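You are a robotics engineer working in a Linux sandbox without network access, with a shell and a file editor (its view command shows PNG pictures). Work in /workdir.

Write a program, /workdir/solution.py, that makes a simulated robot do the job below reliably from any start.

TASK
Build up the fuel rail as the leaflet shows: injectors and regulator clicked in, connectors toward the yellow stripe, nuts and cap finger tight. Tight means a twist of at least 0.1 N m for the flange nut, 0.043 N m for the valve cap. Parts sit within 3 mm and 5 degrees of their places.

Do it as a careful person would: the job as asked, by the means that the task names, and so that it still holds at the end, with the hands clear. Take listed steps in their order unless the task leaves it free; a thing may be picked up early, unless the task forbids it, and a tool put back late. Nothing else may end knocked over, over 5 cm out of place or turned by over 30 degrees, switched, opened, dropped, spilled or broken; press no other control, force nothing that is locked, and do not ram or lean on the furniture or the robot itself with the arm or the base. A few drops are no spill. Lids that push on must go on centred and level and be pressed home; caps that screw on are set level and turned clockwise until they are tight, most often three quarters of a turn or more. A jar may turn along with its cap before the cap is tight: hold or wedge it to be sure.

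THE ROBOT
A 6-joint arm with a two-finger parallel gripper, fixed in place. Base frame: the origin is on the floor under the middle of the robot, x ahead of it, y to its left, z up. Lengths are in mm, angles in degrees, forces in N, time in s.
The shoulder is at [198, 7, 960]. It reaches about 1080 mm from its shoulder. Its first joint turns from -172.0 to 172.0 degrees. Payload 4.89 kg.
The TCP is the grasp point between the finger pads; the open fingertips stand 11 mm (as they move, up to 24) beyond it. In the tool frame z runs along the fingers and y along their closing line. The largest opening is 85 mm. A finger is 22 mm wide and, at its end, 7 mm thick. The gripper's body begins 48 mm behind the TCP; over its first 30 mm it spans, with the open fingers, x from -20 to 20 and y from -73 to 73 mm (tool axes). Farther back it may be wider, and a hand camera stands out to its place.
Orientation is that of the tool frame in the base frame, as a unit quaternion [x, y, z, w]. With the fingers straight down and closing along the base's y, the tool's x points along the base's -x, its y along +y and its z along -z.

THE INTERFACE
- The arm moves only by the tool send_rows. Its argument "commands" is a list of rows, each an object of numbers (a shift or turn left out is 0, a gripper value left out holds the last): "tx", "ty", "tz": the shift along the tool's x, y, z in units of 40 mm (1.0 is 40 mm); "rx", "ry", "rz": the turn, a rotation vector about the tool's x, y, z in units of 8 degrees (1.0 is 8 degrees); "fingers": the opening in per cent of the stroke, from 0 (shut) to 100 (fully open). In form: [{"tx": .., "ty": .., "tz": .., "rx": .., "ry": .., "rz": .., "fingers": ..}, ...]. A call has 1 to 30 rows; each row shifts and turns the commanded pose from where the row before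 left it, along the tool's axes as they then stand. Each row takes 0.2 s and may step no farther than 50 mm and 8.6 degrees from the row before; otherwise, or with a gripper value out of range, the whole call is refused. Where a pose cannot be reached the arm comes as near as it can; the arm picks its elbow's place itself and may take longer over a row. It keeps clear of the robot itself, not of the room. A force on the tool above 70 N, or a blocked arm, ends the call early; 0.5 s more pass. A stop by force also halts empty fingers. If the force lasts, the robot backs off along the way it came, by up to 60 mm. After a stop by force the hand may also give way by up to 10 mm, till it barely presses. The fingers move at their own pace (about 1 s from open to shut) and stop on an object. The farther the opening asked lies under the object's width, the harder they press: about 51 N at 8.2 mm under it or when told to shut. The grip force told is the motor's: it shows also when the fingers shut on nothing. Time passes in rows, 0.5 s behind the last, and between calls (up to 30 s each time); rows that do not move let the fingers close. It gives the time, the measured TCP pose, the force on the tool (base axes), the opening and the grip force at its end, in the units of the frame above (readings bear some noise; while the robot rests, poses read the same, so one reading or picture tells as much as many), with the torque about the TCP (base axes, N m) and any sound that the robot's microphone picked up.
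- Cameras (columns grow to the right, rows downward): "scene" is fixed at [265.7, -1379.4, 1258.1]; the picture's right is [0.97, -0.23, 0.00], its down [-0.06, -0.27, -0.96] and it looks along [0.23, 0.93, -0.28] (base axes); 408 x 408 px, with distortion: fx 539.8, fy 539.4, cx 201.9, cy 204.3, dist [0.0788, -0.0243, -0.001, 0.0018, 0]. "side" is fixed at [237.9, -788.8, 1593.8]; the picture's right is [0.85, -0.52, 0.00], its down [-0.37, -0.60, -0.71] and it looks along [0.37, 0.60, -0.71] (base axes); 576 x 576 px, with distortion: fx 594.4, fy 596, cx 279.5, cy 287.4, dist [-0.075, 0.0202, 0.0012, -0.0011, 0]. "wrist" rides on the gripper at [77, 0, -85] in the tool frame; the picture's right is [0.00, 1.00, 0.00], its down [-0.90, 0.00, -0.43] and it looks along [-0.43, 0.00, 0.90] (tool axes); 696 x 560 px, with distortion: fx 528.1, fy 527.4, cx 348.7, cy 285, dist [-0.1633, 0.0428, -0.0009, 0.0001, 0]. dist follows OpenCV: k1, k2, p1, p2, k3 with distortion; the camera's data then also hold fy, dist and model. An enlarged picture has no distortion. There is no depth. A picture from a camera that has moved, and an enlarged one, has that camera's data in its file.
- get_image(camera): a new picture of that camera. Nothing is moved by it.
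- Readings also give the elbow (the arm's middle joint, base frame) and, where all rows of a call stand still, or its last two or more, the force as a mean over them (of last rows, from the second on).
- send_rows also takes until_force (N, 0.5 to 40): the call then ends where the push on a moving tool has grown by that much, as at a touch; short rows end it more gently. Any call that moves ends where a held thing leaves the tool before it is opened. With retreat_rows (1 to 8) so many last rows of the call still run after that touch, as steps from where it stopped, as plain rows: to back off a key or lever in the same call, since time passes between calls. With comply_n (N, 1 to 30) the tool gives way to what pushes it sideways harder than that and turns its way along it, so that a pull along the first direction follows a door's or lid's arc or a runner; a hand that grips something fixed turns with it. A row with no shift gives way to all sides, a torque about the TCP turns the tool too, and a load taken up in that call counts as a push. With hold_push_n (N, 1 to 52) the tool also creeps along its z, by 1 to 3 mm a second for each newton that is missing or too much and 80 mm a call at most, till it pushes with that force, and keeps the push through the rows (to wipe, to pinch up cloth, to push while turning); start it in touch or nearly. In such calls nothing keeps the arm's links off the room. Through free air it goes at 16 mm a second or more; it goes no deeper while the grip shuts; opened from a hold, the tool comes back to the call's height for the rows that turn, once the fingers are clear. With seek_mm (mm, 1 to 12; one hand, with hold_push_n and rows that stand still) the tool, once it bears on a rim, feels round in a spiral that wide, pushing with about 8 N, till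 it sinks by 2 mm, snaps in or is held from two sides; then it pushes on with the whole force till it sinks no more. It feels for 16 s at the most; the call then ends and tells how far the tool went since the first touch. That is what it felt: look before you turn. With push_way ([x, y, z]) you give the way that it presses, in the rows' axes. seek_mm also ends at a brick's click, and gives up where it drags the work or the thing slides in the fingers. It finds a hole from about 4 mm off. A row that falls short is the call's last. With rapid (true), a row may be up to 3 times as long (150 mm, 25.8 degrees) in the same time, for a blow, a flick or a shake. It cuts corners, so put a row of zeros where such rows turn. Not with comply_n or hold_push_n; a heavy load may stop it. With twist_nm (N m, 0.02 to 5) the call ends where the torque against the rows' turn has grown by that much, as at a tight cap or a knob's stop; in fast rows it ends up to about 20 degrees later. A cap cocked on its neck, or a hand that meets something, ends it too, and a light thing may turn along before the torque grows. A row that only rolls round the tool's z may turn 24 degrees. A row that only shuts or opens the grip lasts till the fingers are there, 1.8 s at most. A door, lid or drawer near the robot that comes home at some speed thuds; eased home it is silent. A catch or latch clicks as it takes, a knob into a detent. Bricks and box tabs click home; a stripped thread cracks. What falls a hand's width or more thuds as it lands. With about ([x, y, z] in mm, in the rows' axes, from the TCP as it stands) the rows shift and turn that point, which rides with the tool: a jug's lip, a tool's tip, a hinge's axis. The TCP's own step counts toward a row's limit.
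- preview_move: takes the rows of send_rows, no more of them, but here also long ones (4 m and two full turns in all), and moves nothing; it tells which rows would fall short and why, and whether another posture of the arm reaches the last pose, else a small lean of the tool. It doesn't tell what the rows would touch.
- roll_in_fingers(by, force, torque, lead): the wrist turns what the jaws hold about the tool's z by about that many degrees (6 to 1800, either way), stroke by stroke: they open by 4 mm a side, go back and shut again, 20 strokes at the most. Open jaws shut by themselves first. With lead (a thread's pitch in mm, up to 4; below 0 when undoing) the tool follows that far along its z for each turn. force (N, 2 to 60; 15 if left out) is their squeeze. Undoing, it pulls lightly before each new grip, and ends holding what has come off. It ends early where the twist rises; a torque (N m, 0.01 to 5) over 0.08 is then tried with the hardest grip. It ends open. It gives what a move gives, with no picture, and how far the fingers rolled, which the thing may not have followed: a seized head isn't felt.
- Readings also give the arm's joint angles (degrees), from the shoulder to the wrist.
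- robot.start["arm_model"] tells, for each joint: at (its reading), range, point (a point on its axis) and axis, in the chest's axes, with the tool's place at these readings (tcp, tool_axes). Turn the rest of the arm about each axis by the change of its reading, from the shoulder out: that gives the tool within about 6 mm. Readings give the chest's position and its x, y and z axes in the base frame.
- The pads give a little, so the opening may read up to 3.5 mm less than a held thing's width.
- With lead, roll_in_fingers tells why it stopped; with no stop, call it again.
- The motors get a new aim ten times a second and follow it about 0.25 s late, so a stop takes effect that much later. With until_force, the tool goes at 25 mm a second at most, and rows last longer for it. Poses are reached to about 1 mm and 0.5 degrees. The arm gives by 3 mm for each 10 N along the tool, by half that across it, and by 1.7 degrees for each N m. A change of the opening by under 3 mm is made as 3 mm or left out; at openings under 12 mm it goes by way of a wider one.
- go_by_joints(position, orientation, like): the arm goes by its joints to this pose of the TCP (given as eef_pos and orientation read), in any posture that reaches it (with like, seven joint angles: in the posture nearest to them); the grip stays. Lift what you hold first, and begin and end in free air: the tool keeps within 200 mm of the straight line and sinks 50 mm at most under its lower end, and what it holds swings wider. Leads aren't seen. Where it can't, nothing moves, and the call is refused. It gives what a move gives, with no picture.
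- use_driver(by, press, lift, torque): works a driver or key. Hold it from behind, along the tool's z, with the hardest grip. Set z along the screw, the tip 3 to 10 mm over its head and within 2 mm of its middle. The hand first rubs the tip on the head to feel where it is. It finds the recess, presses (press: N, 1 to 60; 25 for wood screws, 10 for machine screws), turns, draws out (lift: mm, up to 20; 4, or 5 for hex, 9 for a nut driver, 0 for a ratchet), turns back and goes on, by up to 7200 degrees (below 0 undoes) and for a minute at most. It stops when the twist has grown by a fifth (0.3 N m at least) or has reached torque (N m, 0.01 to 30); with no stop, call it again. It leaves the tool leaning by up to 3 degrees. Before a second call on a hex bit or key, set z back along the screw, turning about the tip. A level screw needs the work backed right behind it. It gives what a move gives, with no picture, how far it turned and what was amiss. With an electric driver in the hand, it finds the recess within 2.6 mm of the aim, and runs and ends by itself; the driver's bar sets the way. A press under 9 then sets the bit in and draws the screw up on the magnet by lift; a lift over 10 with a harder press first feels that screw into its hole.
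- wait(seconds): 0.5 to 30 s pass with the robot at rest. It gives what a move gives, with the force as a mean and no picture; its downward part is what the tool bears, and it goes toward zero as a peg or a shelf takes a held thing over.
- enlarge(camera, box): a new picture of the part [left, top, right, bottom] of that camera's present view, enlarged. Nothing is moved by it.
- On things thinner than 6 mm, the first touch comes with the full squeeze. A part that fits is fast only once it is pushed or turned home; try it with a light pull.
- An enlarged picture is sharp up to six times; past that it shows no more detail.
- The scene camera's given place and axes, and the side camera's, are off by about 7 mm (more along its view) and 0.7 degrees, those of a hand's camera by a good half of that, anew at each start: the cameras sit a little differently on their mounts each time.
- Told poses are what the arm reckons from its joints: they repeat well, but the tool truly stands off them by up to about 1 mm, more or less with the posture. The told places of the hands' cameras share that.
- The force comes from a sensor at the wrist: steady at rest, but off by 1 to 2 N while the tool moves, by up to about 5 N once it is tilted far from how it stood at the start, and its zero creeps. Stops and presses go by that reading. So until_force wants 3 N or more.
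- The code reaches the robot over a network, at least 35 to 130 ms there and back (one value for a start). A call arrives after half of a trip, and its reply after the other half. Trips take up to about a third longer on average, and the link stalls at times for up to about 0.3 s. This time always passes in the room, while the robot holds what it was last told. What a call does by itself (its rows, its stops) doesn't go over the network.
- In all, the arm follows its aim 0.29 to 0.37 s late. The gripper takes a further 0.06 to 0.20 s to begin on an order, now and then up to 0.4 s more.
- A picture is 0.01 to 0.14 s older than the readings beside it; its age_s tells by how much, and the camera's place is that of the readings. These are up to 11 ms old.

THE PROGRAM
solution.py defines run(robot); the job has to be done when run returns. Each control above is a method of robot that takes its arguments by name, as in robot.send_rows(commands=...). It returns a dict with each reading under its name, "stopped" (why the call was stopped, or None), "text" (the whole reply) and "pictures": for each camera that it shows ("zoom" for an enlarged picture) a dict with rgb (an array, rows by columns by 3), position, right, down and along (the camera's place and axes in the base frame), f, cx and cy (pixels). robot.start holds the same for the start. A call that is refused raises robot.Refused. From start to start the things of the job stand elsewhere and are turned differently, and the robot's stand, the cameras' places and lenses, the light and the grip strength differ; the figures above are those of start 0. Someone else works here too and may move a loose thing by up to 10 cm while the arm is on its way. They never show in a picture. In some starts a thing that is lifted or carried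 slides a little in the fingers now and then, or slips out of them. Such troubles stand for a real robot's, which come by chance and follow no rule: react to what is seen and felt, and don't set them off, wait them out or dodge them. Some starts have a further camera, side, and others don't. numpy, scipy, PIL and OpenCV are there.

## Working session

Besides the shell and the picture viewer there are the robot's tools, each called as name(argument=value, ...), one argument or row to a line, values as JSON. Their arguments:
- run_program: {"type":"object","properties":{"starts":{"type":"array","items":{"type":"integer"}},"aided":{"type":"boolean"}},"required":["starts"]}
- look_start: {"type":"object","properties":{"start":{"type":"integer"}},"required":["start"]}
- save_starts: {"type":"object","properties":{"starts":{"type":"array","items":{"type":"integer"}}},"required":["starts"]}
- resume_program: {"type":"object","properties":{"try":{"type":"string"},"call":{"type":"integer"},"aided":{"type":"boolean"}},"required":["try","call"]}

Start 0 reads:
time_s: 0.0
eef_pos: [216.5, -438.8, 1066.4]
orientation: [0.0, 1.0, 0.0, 0.0]
force: [0.0, 0.0, 0.0]
wrist_torque: [0.0, 0.0, 0.0]
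finger_gap: 85.2
grasp_force: 0.0
joint angles: [-87.1, -5.2, 0.0, 106.3, 101.1, 90.0, -87.1]
elbow: [65.0, 38.9, 1382.9]
chest position: [-0.2, -0.1, 959.9]
chest axes: [[1.0, 0.0, 0.0], [0.0, 1.0, 0.0], [0.0, 0.0, 1.0]]
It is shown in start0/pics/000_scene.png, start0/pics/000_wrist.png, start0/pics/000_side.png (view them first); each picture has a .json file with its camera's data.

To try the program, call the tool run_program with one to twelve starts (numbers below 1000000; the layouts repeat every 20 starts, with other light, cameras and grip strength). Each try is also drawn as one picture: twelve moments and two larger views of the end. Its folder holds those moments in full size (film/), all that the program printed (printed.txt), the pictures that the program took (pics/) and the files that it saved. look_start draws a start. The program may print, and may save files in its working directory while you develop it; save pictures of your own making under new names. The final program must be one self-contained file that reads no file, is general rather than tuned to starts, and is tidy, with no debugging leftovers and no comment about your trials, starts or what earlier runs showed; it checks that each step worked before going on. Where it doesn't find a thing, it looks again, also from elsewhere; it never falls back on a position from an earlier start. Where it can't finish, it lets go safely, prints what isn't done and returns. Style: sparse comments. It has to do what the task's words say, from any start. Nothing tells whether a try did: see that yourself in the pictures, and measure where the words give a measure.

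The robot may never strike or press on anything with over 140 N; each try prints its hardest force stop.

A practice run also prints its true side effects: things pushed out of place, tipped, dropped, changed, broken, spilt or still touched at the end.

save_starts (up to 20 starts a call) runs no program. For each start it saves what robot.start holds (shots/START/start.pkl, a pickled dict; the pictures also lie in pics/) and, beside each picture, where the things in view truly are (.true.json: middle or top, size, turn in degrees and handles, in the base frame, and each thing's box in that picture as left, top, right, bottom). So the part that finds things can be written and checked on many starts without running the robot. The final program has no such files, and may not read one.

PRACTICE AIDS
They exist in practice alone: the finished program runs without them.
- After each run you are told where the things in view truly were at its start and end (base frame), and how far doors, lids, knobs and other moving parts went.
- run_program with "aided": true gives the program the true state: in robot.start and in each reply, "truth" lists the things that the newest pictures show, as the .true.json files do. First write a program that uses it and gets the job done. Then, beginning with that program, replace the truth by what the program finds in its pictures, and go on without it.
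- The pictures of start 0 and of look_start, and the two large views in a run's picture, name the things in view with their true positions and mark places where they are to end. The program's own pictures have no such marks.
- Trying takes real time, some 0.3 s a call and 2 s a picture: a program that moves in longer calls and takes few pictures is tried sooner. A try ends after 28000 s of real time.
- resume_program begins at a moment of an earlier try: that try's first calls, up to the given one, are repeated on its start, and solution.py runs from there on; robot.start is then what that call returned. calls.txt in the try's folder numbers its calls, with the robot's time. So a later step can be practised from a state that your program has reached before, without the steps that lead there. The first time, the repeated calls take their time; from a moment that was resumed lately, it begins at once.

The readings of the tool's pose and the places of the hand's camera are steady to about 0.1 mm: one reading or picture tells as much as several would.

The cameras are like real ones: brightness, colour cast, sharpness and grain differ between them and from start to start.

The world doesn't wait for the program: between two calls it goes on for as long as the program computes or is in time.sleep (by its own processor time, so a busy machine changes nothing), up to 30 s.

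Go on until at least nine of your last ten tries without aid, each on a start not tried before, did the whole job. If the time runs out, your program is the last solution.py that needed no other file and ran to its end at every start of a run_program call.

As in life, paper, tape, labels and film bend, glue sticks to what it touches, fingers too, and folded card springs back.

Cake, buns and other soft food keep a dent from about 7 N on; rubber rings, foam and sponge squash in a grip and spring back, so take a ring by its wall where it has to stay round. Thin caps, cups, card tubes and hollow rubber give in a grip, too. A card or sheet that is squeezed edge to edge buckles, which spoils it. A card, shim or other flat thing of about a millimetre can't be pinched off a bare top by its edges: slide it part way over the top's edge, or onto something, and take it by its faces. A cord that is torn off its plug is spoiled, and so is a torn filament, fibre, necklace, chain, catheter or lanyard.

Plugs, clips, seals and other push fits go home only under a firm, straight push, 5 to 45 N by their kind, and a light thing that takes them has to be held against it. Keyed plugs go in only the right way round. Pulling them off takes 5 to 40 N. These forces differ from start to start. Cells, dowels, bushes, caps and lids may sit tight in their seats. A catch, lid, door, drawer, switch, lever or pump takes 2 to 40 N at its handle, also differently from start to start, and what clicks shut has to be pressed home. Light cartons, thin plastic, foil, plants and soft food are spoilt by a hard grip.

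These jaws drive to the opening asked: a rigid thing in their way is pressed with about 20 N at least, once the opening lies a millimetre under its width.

```bash
cd /workdir; ls -laR . | head -50; cat start0/pics/*.json; nproc; free -g; python3 -V; pip list 2>/dev/null | head -50
```

```text
.:
total 16
drwxr-xr-x  4 agent agent 4096 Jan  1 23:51 .
drwxr-xr-x 22 root  root  4096 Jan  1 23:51 ..
drwxr-xr-x  2 agent agent 4096 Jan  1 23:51 pics
drwxr-xr-x  3 agent agent 4096 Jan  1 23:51 start0

./pics:
total 8
drwxr-xr-x 2 agent agent 4096 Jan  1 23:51 .
drwxr-xr-x 4 agent agent 4096 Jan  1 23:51 ..

./start0:
total 12
drwxr-xr-x 3 agent agent 4096 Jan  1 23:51 .
drwxr-xr-x 4 agent agent 4096 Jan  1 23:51 ..
drwxr-xr-x 2 agent agent 4096 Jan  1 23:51 pics

./start0/pics:
total 1228
drwxr-xr-x 2 agent agent   4096 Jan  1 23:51 .
drwxr-xr-x 3 agent agent   4096 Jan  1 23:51 ..
-rw-r--r-- 1 agent agent    273 Jan  1  1970 000_scene.json
-rw-r--r-- 1 agent agent 270894 Jan  1  1970 000_scene.png
-rw-r--r-- 1 agent agent    275 Jan  1  1970 000_side.json
-rw-r--r-- 1 agent agent 470140 Jan  1  1970 000_side.png
-rw-r--r-- 1 agent agent    273 Jan  1  1970 000_wrist.json
-rw-r--r-- 1 agent agent 491010 Jan  1  1970 000_wrist.png
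{"position": [265.7, -1379.4, 1258.1], "right": [0.972, -0.2349, 0.0], "down": [-0.0647, -0.2678, -0.9613], "along": [0.2258, 0.9344, -0.2755], "f": 539.8, "cx": 201.9, "cy": 204.3, "fy": 539.4, "dist": [0.0788, -0.0243, -0.001, 0.0018, 0], "model": "radial", "age_s": 0.1}{"position": [237.9, -788.8, 1593.8], "right": [0.8524, -0.5229, 0.0], "down": [-0.3698, -0.6029, -0.7069], "along": [0.3696, 0.6026, -0.7073], "f": 594.4, "cx": 279.5, "cy": 287.4, "fy": 596.0, "dist": [-0.075, 0.0202, 0.0012, -0.0011, 0], "model": "radial", "age_s": 0.113}{"position": [140.2, -439.7, 1151.0], "right": [0.0001, 1.0, -0.0026], "down": [0.9027, 0.001, 0.4303], "along": [0.4303, -0.0024, -0.9027], "f": 528.1, "cx": 348.7, "cy": 285.0, "fy": 527.4, "dist": [-0.1633, 0.0428, -0.0009, 0.0001, 0], "model": "radial", "age_s": 0.127}2
               total        used        free      shared  buff/cache   available
Mem:               3           0           3           0           0           3
Swap:              0           0           0
Python 3.13.15
```

View /workdir/start0/pics/000_scene.png

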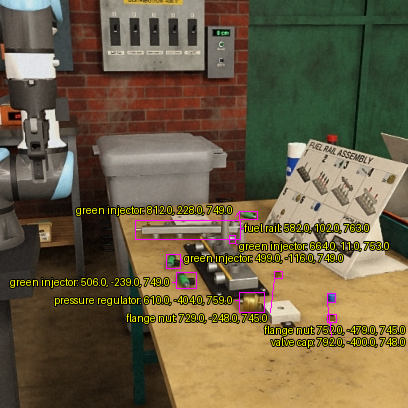

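View /workdir/start0/pics/000_wrist.png

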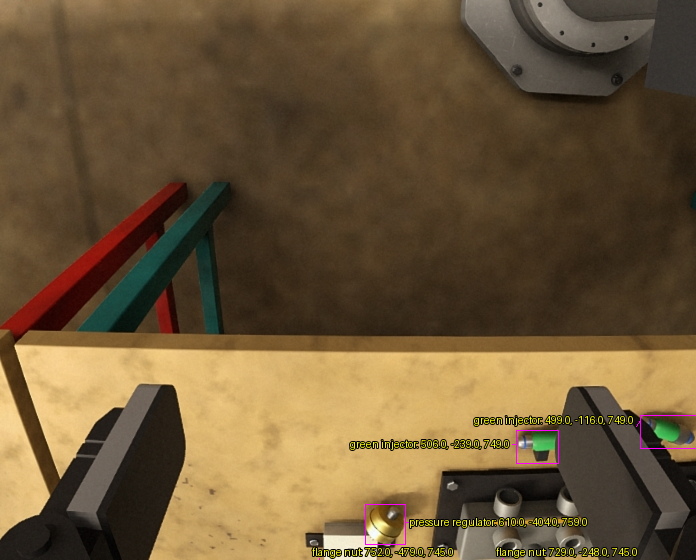

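View /workdir/start0/pics/000_side.png

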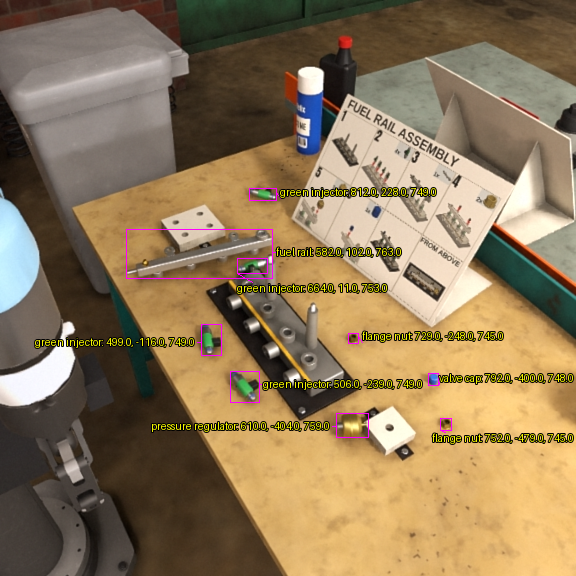

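save_starts(
  starts=[0,1,2,3,4,5,6,7,8,9,10,11,12,13,14,15,16,17,18,19],
)

```text
shots/0: start.pkl, pics/000_scene.true.json, pics/000_wrist.true.json, pics/000_side.true.json
shots/1: start.pkl, pics/000_scene.true.json, pics/000_wrist.true.json, pics/000_side.true.json
shots/2: start.pkl, pics/000_scene.true.json, pics/000_wrist.true.json, pics/000_side.true.json
shots/3: start.pkl, pics/000_scene.true.json, pics/000_wrist.true.json, pics/000_side.true.json
shots/4: start.pkl, pics/000_scene.true.json, pics/000_wrist.true.json, pics/000_side.true.json
shots/5: start.pkl, pics/000_scene.true.json, pics/000_wrist.true.json, pics/000_side.true.json
shots/6: start.pkl, pics/000_scene.true.json, pics/000_wrist.true.json, pics/000_side.true.json
shots/7: start.pkl, pics/000_scene.true.json, pics/000_wrist.true.json, pics/000_side.true.json
shots/8: start.pkl, pics/000_scene.true.json, pics/000_wrist.true.json, pics/000_side.true.json
shots/9: start.pkl, pics/000_scene.true.json, pics/000_wrist.true.json, pics/000_side.true.json
shots/10: start.pkl, pics/000_scene.true.json, pics/000_wrist.true.json, pics/000_side.true.json
shots/11: start.pkl, pics/000_scene.true.json, pics/000_wrist.true.json, pics/000_side.true.json
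shots/12: start.pkl, pics/000_scene.true.json, pics/000_wrist.true.json, pics/000_side.true.json
shots/13: start.pkl, pics/000_scene.true.json, pics/000_wrist.true.json, pics/000_side.true.json
shots/14: start.pkl, pics/000_scene.true.json, pics/000_wrist.true.json, pics/000_side.true.json
shots/15: start.pkl, pics/000_scene.true.json, pics/000_wrist.true.json, pics/000_side.true.json
shots/16: start.pkl, pics/000_scene.true.json, pics/000_wrist.true.json, pics/000_side.true.json
shots/17: start.pkl, pics/000_scene.true.json, pics/000_wrist.true.json, pics/000_side.true.json
shots/18: start.pkl, pics/000_scene.true.json, pics/000_wrist.true.json, pics/000_side.true.json
shots/19: start.pkl, pics/000_scene.true.json, pics/000_wrist.true.json, pics/000_side.true.json
```

```bash
cd /workdir; ls -R shots | head -40; python3 -c "
import pickle
s=pickle.load(open('shots/0/start.pkl','rb'))
for k,v in s.items():
    if k!='pictures': print(k,v)
for k,v in s['pictures'].items(): print(k,{a:b for a,b in v.items() if a!='rgb'})
"; cat shots/0/pics/*side.true.json; python3 -c "import cv2,scipy,numpy;print(cv2.__version__,scipy.__version__,numpy.__version__)"
```

```text
shots:
0
1
10
11
12
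13
14
15
16
17
18
19
2
3
4
5
6
7
8
9

shots/0:
pics
start.pkl

shots/0/pics:
000_scene.json
000_scene.png
000_scene.true.json
000_side.json
000_side.png
000_side.true.json
000_wrist.json
000_wrist.png
000_wrist.true.json

shots/1:
pics
start.pkl
stopped None
text time_s: 0.0
eef_pos: [216.5, -438.8, 1066.4]
orientation: [0.0, 1.0, 0.0, 0.0]
force: [0.0, 0.0, 0.0]
wrist_torque: [0.0, 0.0, 0.0]
finger_gap: 85.2
grasp_force: 0.0
joint angles: [-87.1, -5.2, 0.0, 106.3, 101.1, 90.0, -87.1]
elbow: [65.0, 38.9, 1382.9]
chest position: [-0.2, -0.1, 959.9]
chest axes: [[1.0, 0.0, 0.0], [0.0, 1.0, 0.0], [0.0, 0.0, 1.0]]
time_s 0.0
eef_pos [216.5, -438.8, 1066.4]
orientation [0.0, 1.0, 0.0, 0.0]
force [0.0, 0.0, 0.0]
wrist_torque [0.0, 0.0, 0.0]
finger_gap 85.2
grasp_force 0.0
joint angles [-87.1, -5.2, 0.0, 106.3, 101.1, 90.0, -87.1]
elbow [65.0, 38.9, 1382.9]
chest position [-0.2, -0.1, 959.9]
chest axes [[1.0, 0.0, 0.0], [0.0, 1.0, 0.0], [0.0, 0.0, 1.0]]
arm_model {'at': [-87.08, -5.24, 0.0, 106.28, 101.08, 90.01, -87.08], 'range': [[-170.0, 170.0], [-95.0, 112.0], [0.0, 0.0], [2.0, 164.0], [-66.0, 273.0], [-170.0, 170.0], [-175.0, 175.0]], 'point': [[60.0, 0.0, 0.0], [197.8, 7.0, 0.0], [197.8, 7.0, 0.0], [65.0, 39.1, 423.2], [84.6, -345.1, 348.2], [211.4, -338.6, 348.2], [216.5, -438.6, 248.3]], 'axis': [[0.0, 0.0, 1.0], [0.9987, 0.0509, 0.0], [0.0, 0.0, 0.0], [0.9987, 0.0509, 0.0], [-0.9987, -0.0509, 0.0], [-0.0509, 0.9987, -0.0008], [-0.0002, -0.0008, -1.0]], 'slides': [False, False, False, False, False, False, False], 'tcp': [216.5, -438.7, 106.2], 'tool_axes': [[-1.0, 0.0, 0.0002], [0.0, 1.0, -0.0008], [-0.0002, -0.0008, -1.0]]}
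scene {'position': array([  265.7, -1379.4,  1258.1]), 'right': array([ 0.972 , -0.2349,  0.    ]), 'down': array([-0.0647, -0.2678, -0.9613]), 'along': array([ 0.2258,  0.9344, -0.2755]), 'f': 539.8, 'cx': 201.9, 'cy': 204.3, 'fy': 539.4, 'dist': array([ 0.0788, -0.0243, -0.001 ,  0.0018,  0.    ]), 'model': 'radial', 'age_s': 0.1}
wrist {'position': array([ 140.2, -439.7, 1151. ]), 'right': array([ 1.0e-04,  1.0e+00, -2.6e-03]), 'down': array([0.9027, 0.001 , 0.4303]), 'along': array([ 0.4303, -0.0024, -0.9027]), 'f': 528.1, 'cx': 348.7, 'cy': 285.0, 'fy': 527.4, 'dist': array([-1.633e-01,  4.280e-02, -9.000e-04,  1.000e-04,  0.000e+00]), 'model': 'radial', 'age_s': 0.127}
side {'position': array([ 237.9, -788.8, 1593.8]), 'right': array([ 0.8524, -0.5229,  0.    ]), 'down': array([-0.3698, -0.6029, -0.7069]), 'along': array([ 0.3696,  0.6026, -0.7073]), 'f': 594.4, 'cx': 279.5, 'cy': 287.4, 'fy': 596.0, 'dist': array([-0.075 ,  0.0202,  0.0012, -0.0011,  0.    ]), 'model': 'radial', 'age_s': 0.113}
{"time_s": 0.0, "things": [{"name": "fuel rail", "centre": [582.0, 102.0, 763.0], "size": [310.0, 52.0, 46.0], "yaw": -11.0, "tilt": 0, "foot_top_z": [740.0, 786.0], "box": [126, 229, 272, 278]}, {"name": "green injector", "centre": [664.0, 11.0, 753.0], "size": [21.0, 34.0, 68.0], "yaw": 86.0, "tilt": 92, "foot_top_z": [735.0, 771.0], "box": [237, 258, 267, 273]}, {"name": "green injector", "centre": [506.0, -239.0, 749.0], "size": [21.0, 34.0, 68.0], "yaw": -16.0, "tilt": 92, "foot_top_z": [736.0, 763.0], "box": [230, 371, 259, 402]}, {"name": "green injector", "centre": [812.0, 228.0, 749.0], "size": [21.0, 34.0, 68.0], "yaw": 16.0, "tilt": 92, "foot_top_z": [736.0, 763.0], "box": [249, 188, 276, 200]}, {"name": "green injector", "centre": [499.0, -116.0, 749.0], "size":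 [21.0, 34.0, 68.0], "yaw": -40.0, "tilt": 92, "foot_top_z": [736.0, 763.0], "box": [201, 324, 221, 355]}, {"name": "flange nut", "centre": [729.0, -248.0, 745.0], "size": [18.0, 18.0, 10.0], "yaw": 107.0, "tilt": 0, "foot_top_z": [740.0, 750.0], "box": [348, 333, 358, 343]}, {"name": "flange nut", "centre": [752.0, -479.0, 745.0], "size": [18.0, 18.0, 10.0], "yaw": 52.0, "tilt": 0, "foot_top_z": [740.0, 750.0], "box": [440, 418, 451, 430]}, {"name": "pressure regulator", "centre": [610.0, -404.0, 759.0], "size": [37.0, 37.0, 50.0], "yaw": 149.0, "tilt": 87, "foot_top_z": [739.0, 779.0], "box": [336, 413, 368, 437]}, {"name": "valve cap", "centre": [792.0, -400.0, 748.0], "size": [16.0, 16.0, 16.0], "yaw": -31.0, "tilt": 0, "foot_top_z": [740.0, 756.0], "box": [428, 373, 438, 385]}]}4.12.0 1.16.1 2.3.5
```

```bash
cd /workdir; python3 -c "
import pickle,cv2,numpy as np,json
ims=[]
for i in range(20):
    s=pickle.load(open(f'shots/{i}/start.pkl','rb'))
    im=s['pictures']['side']['rgb'][...,::-1].copy()
    cv2.putText(im,str(i),(10,30),0,1,(0,255,255),2)
    ims.append(im)
    print(i,s['eef_pos'],s['orientation'],s['joint angles'],s['chest position'],s['arm_model']['point'][1],{k:(v['rgb'].shape[:2],v['position'].round().tolist()) for k,v in s['pictures'].items()})
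for k in range(4):
    a=[cv2.resize(x,(576,576)) for x in ims[k*6:k*6+6]]
    while len(a)<6:a.append(a[0]*0)
    cv2.imwrite(f'/tmp/m{k}.png',np.vstack([np.hstack(a[:3]),np.hstack(a[3:])]))
for i in range(20):
    T={}
    for c in ['scene','side','wrist']:
        for t in json.load(open(f'shots/{i}/pics/000_{c}.true.json'))['things']:
            T[(t['name'],tuple(t['centre']))]=t
    print(i)
    for k,t in sorted(T.items()): print('   ',t['name'],t['centre'],t['size'],t['yaw'],t['tilt'],t['foot_top_z'],{a:b for a,b in t.items() if a not in('name','centre','size','yaw','tilt','foot_top_z','box')} or '')
" > /tmp/o.txt; head -70 /tmp/o.txt
```

```text
0 [216.5, -438.8, 1066.4] [0.0, 1.0, 0.0, 0.0] [-87.1, -5.2, 0.0, 106.3, 101.1, 90.0, -87.1] [-0.2, -0.1, 959.9] [197.8, 7.0, 0.0] {'scene': ((408, 408), [266.0, -1379.0, 1258.0]), 'wrist': ((560, 696), [140.0, -440.0, 1151.0]), 'side': ((576, 576), [238.0, -789.0, 1594.0])}
1 [412.4, 302.7, 1044.8] [0.0, 1.0, 0.0, -0.001] [23.9, -4.7, 0.0, 109.0, 104.3, 90.0, 23.9] [-0.2, 0.0, 960.0] [4.1, 126.2, 0.0] {'scene': ((408, 408), [-136.0, -636.0, 1146.0]), 'wrist': ((560, 696), [336.0, 302.0, 1130.0]), 'side': ((576, 576), [113.0, -378.0, 1715.0])}
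2 [396.2, 265.9, 1102.3] [-0.001, 1.0, 0.0, 0.001] [20.1, -11.4, 0.0, 106.1, 94.9, 90.0, 20.0] [-0.0, -0.1, 960.1] [12.5, 129.6, 0.0] {'scene': ((408, 408), [488.0, -939.0, 1432.0]), 'wrist': ((560, 696), [320.0, 264.0, 1187.0]), 'side': ((576, 576), [-64.0, 452.0, 1489.0])}
3 [554.8, -81.3, 1137.9] [-0.001, 1.0, 0.0, 0.001] [-24.9, -1.3, 0.0, 92.0, 90.9, 89.9, -25.0] [-0.0, -0.1, 959.9] [118.0, 125.2, 0.0] {'scene': ((408, 408), [-742.0, -920.0, 1368.0]), 'wrist': ((560, 696), [478.0, -83.0, 1222.0]), 'side': ((576, 576), [-475.0, -433.0, 1931.0])}
4 [488.0, 379.6, 1102.4] [0.0, 1.0, 0.0, 0.0] [28.1, 8.9, 0.0, 86.2, 95.1, 90.0, 28.1] [-0.0, 0.0, 960.0] [-4.9, 121.8, 0.0] {'scene': ((408, 408), [350.0, -1256.0, 1289.0]), 'wrist': ((560, 696), [412.0, 378.0, 1187.0]), 'side': ((576, 576), [498.0, -645.0, 1665.0])}
5 [532.2, -226.1, 1130.1] [0.0, 1.0, -0.001, 0.0] [-40.4, 1.9, 0.0, 90.0, 92.0, 90.1, -40.4] [0.2, -0.1, 960.0] [149.4, 105.1, 0.0] {'scene': ((408, 408), [144.0, -872.0, 1342.0]), 'wrist': ((560, 696), [456.0, -227.0, 1215.0]), 'side': ((576, 576), [-112.0, -1444.0, 1766.0])}
6 [625.0, 14.0, 1103.0] [0.0, 1.0, 0.0, -0.001] [-12.3, 8.0, 0.0, 87.2, 95.1, 90.0, -12.3] [-0.0, 0.0, 960.0] [89.4, 134.8, 0.0] {'scene': ((408, 408), [234.0, -929.0, 1277.0]), 'wrist': ((560, 696), [549.0, 13.0, 1188.0]), 'side': ((576, 576), [-14.0, -822.0, 1859.0])}
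7 [560.5, 9.1, 1043.6] [0.001, 1.0, 0.0, 0.0] [-14.5, 0.4, 0.0, 104.3, 104.7, 90.0, -14.4] [-0.2, 0.1, 960.0] [94.5, 133.6, 0.0] {'scene': ((408, 408), [208.0, -926.0, 1446.0]), 'wrist': ((560, 696), [484.0, 8.0, 1128.0]), 'side': ((576, 576), [72.0, 1105.0, 1589.0])}
8 [528.0, -187.8, 1143.2] [0.0, 1.0, 0.0, 0.0] [-37.3, -0.8, 0.0, 90.7, 89.9, 90.0, -37.3] [-0.0, -0.1, 960.2] [143.6, 109.8, 0.0] {'scene': ((408, 408), [250.0, -868.0, 1278.0]), 'wrist': ((560, 696), [452.0, -189.0, 1228.0]), 'side': ((576, 576), [462.0, 807.0, 1398.0])}
9 [373.9, 275.3, 1081.0] [0.0, 1.0, 0.0, 0.0] [22.5, -12.7, 0.0, 110.2, 97.5, 90.0, 22.5] [-0.1, 0.2, 960.0] [7.2, 127.5, 0.0] {'scene': ((408, 408), [-35.0, -1029.0, 1299.0]), 'wrist': ((560, 696), [297.0, 274.0, 1166.0]), 'side': ((576, 576), [476.0, 654.0, 1535.0])}
10 [567.1, -229.1, 1112.8] [0.0, 1.0, 0.0, 0.0] [-38.2, 6.6, 0.0, 87.4, 94.0, 90.0, -38.2] [-0.0, 0.1, 960.1] [145.3, 108.5, 0.0] {'scene': ((408, 408), [267.0, -719.0, 1285.0]), 'wrist': ((560, 696), [491.0, -230.0, 1198.0]), 'side': ((576, 576), [12.0, 654.0, 1428.0])}
11 [522.0, 357.8, 1073.6] [0.0, 1.0, 0.0, 0.0] [24.5, 11.1, 0.0, 88.0, 99.1, 90.0, 24.5] [-0.0, -0.0, 959.9] [2.8, 125.6, 0.0] {'scene': ((408, 408), [-206.0, -1068.0, 1318.0]), 'wrist': ((560, 696), [446.0, 356.0, 1158.0]), 'side': ((576, 576), [172.0, -956.0, 1816.0])}
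12 [456.8, -438.9, 1051.5] [0.0, 1.0, 0.0, 0.0] [-61.0, 12.6, 0.0, 89.3, 101.9, 90.0, -61.0] [0.1, -0.1, 960.0] [180.7, 67.0, 0.0] {'scene': ((408, 408), [171.0, 977.0, 1366.0]), 'wrist': ((560, 696), [381.0, -440.0, 1136.0]), 'side': ((576, 576), [226.0, -781.0, 1977.0])}
13 [376.3, -449.3, 1124.6] [0.0, 1.0, 0.0, 0.0] [-69.0, 5.6, 0.0, 86.8, 92.4, 90.0, -69.0] [0.1, 0.0, 960.2] [188.8, 49.5, 0.0] {'scene': ((408, 408), [207.0, -1032.0, 1127.0]), 'wrist': ((560, 696), [300.0, -450.0, 1209.0]), 'side': ((576, 576), [172.0, 374.0, 1575.0])}
14 [448.5, -324.6, 1085.4] [0.0, 1.0, 0.0, 0.0] [-55.2, 0.1, 0.0, 98.4, 98.4, 90.0, -55.2] [0.1, -0.0, 960.1] [173.4, 78.7, 0.0] {'scene': ((408, 408), [-973.0, -531.0, 1392.0]), 'wrist': ((560, 696), [371.0, -326.0, 1169.0]), 'side': ((576, 576), [-301.0, -755.0, 1689.0])}
15 [523.2, 201.3, 1130.2] [0.001, 1.0, 0.0, 0.0] [8.1, -0.6, 0.0, 92.5, 91.8, 90.0, 8.2] [-0.2, -0.1, 960.3] [40.5, 136.6, 0.0] {'scene': ((408, 408), [395.0, -914.0, 1265.0]), 'wrist': ((560, 696), [447.0, 200.0, 1215.0]), 'side': ((576, 576), [266.0, -772.0, 2016.0])}
16 [633.6, -19.2, 1121.6] [0.0, 1.0, 0.001, 0.0] [-15.4, 9.0, 0.0, 83.3, 92.3, 90.0, -15.4] [0.0, 0.1, 959.9] [96.8, 133.0, 0.0] {'scene': ((408, 408), [140.0, 873.0, 1332.0]), 'wrist': ((560, 696), [557.0, -20.0, 1206.0]), 'side': ((576, 576), [164.0, -441.0, 1453.0])}
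17 [504.7, -23.2, 1146.5] [0.0, 1.0, 0.0, 0.0] [-20.5, -9.1, 0.0, 97.8, 88.7, 90.0, -20.5] [0.0, 0.0, 959.9] [108.4, 129.2, 0.0] {'scene': ((408, 408), [324.0, -1008.0, 1313.0]), 'wrist': ((560, 696), [428.0, -24.0, 1231.0]), 'side': ((576, 576), [415.0, 476.0, 1472.0])}
18 [538.1, 156.4, 1072.8] [0.0, 1.0, 0.002, 0.0] [2.6, -0.1, 0.0, 100.4, 100.3, 89.8, 2.6] [-0.0, 0.2, 959.9] [53.7, 137.9, 0.0] {'scene': ((408, 408), [454.0, 818.0, 1106.0]), 'wrist': ((560, 696), [462.0, 155.0, 1158.0]), 'side': ((576, 576), [111.0, -639.0, 1601.0])}
19 [533.0, 88.2, 1051.8] [0.001, 1.0, 0.0, 0.0] [-5.6, -2.6, 0.0, 105.9, 103.4, 90.0, -5.5] [-0.1, -0.1, 960.2] [73.4, 137.3, 0.0] {'scene': ((408, 408), [227.0, -740.0, 1273.0]), 'wrist': ((560, 696), [457.0, 88.0, 1137.0]), 'side': ((576, 576), [298.0, 647.0, 1456.0])}
0
    flange nut [729.0, -248.0, 745.0] [18.0, 18.0, 10.0] 107.0 0 [740.0, 750.0] 
    flange nut [752.0, -479.0, 745.0] [18.0, 18.0, 10.0] 52.0 0 [740.0, 750.0] 
    fuel rail [582.0, 102.0, 763.0] [310.0, 52.0, 46.0] -11.0 0 [740.0, 786.0] 
    green injector [499.0, -116.0, 749.0] [21.0, 34.0, 68.0] -40.0 92 [736.0, 763.0] 
    green injector [506.0, -239.0, 749.0] [21.0, 34.0, 68.0] -16.0 92 [736.0, 763.0] 
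    green injector [664.0, 11.0, 753.0] [21.0, 34.0, 68.0] 86.0 92 [735.0, 771.0] 
    green injector [812.0, 228.0, 749.0] [21.0, 34.0, 68.0] 16.0 92 [736.0, 763.0] 
    pressure regulator [610.0, -404.0, 759.0] [37.0, 37.0, 50.0] 149.0 87 [739.0, 779.0] 
    valve cap [792.0, -400.0, 748.0] [16.0, 16.0, 16.0] -31.0 0 [740.0, 756.0] 
1
    flange nut [438.0, -104.0, 745.0] [18.0, 18.0, 10.0] 69.0 0 [740.0, 750.0] 
    flange nut [518.0, -69.0, 745.0] [18.0, 18.0, 10.0] 114.0 0 [740.0, 750.0] 
    fuel rail [728.0, 297.0, 763.0] [310.0, 52.0, 46.0] 95.0 0 [740.0, 786.0] 
    green injector [464.0, 23.0, 749.0] [21.0, 34.0, 68.0] 119.0 92 [736.0, 763.0] 
    green injector [505.0, 216.0, 749.0] [21.0, 34.0, 68.0] -135.0 92 [736.0, 763.0] 
    green injector [554.0, 420.0, 749.0] [21.0, 34.0, 68.0] 81.0 92 [736.0, 763.0] 
    green injector [742.0, 63.0, 749.0] [21.0, 34.0, 68.0] -79.0 92 [736.0, 763.0] 
    pressure regulator [765.0, -246.0, 758.0] [37.0, 37.0, 50.0] 79.0 90 [740.0, 777.0] 
    valve cap [726.0, -385.0, 748.0] [16.0, 16.0, 16.0] 62.0 0 [740.0, 756.0] 
2
    flange nut [475.0, -349.0, 745.0] [18.0, 18.0, 10.0] -14.0 0 [740.0, 750.0] 
    flange nut [778.0, -371.0, 745.0] [18.0, 18.0, 10.0] 159.0 0 [740.0, 750.0] 
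    fuel rail [395.0, 161.0, 763.0] [310.0, 52.0, 46.0] 106.0 0 [740.0, 786.0] 
    green injector [567.0, 117.0, 749.0] [21.0, 34.0, 68.0] -156.0 92 [736.0, 763.0] 
    green injector [644.0, -26.0, 753.0] [21.0, 34.0, 68.0] 8.0 104 [732.0, 774.0] 
    green injector [654.0, 153.0, 749.0] [21.0, 34.0, 68.0] 169.0 92 [736.0, 763.0] 
    green injector [695.0, 251.0, 749.0] [21.0, 34.0, 68.0] 29.0 92 [736.0, 763.0] 
    pressure regulator [688.0, -283.0, 758.0] [37.0, 37.0, 50.0] -7.0 90 [740.0, 777.0] 
    valve cap [706.0, -531.0, 748.0] [16.0, 16.0, 16.0] 4.0 0 [740.0, 756.0] 
3
    flange nut [43.0, -713.0, 745.0] [18.0, 18.0, 10.0] -18.0 0 [740.0, 750.0] 
    flange nut [142.0, -654.0, 745.0] [18.0, 18.0, 10.0] 34.0 0 [740.0, 750.0] 
    fuel rail [558.0, -255.0, 763.0] [310.0, 52.0, 46.0] -37.0 0 [740.0, 786.0] 
    green injector [504.0, -525.0, 749.0] [21.0, 34.0, 68.0] 149.0 92 [736.0, 763.0] 
    green injector [563.0, -422.0, 749.0] [21.0, 34.0, 68.0] 77.0 92 [736.0, 763.0] 
    green injector [590.0, -68.0, 749.0] [21.0, 34.0, 68.0] -36.0 92 [736.0, 763.0] 
    green injector [706.0, -116.0, 750.0] [21.0, 34.0, 68.0] 58.0 87 [735.0, 765.0] 
    pressure regulator [368.0, -346.0, 759.0] [37.0, 37.0, 50.0] 138.0 90 [737.0, 781.0] 
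    valve cap [317.0, -398.0, 748.0] [16.0, 16.0, 16.0] 30.0 0 [740.0, 756.0] 
4
    flange nut [590.0, -113.0, 745.0] [18.0, 18.0, 10.0] -78.0 0 [740.0, 750.0] 
    flange nut [679.0, -477.0, 745.0] [18.0, 18.0, 10.0] 26.0 0 [740.0, 750.0] 
    fuel rail [741.0, 84.0, 763.0] [310.0, 52.0, 46.0] -164.0 0 [740.0, 786.0] 
    green injector [645.0, 201.0, 749.0] [21.0, 34.0, 68.0] 66.0 92 [736.0, 763.0] 
    green injector [677.0, 288.0, 749.0] [21.0, 34.0, 68.0] 11.0 92 [736.0, 763.0] 
    green injector [748.0, 348.0, 749.0] [21.0, 34.0, 68.0] 107.0 92 [736.0, 763.0] 
    green injector [974.0, 136.0, 749.0] [21.0, 34.0, 68.0] -20.0 92 [736.0, 763.0] 
    pressure regulator [600.0, -230.0, 758.0] [37.0, 37.0, 50.0] -21.0 90 [740.0, 777.0] 
    valve cap [932.0, -455.0, 748.0] [16.0, 16.0, 16.0] -60.0 0 [740.0, 756.0] 
```

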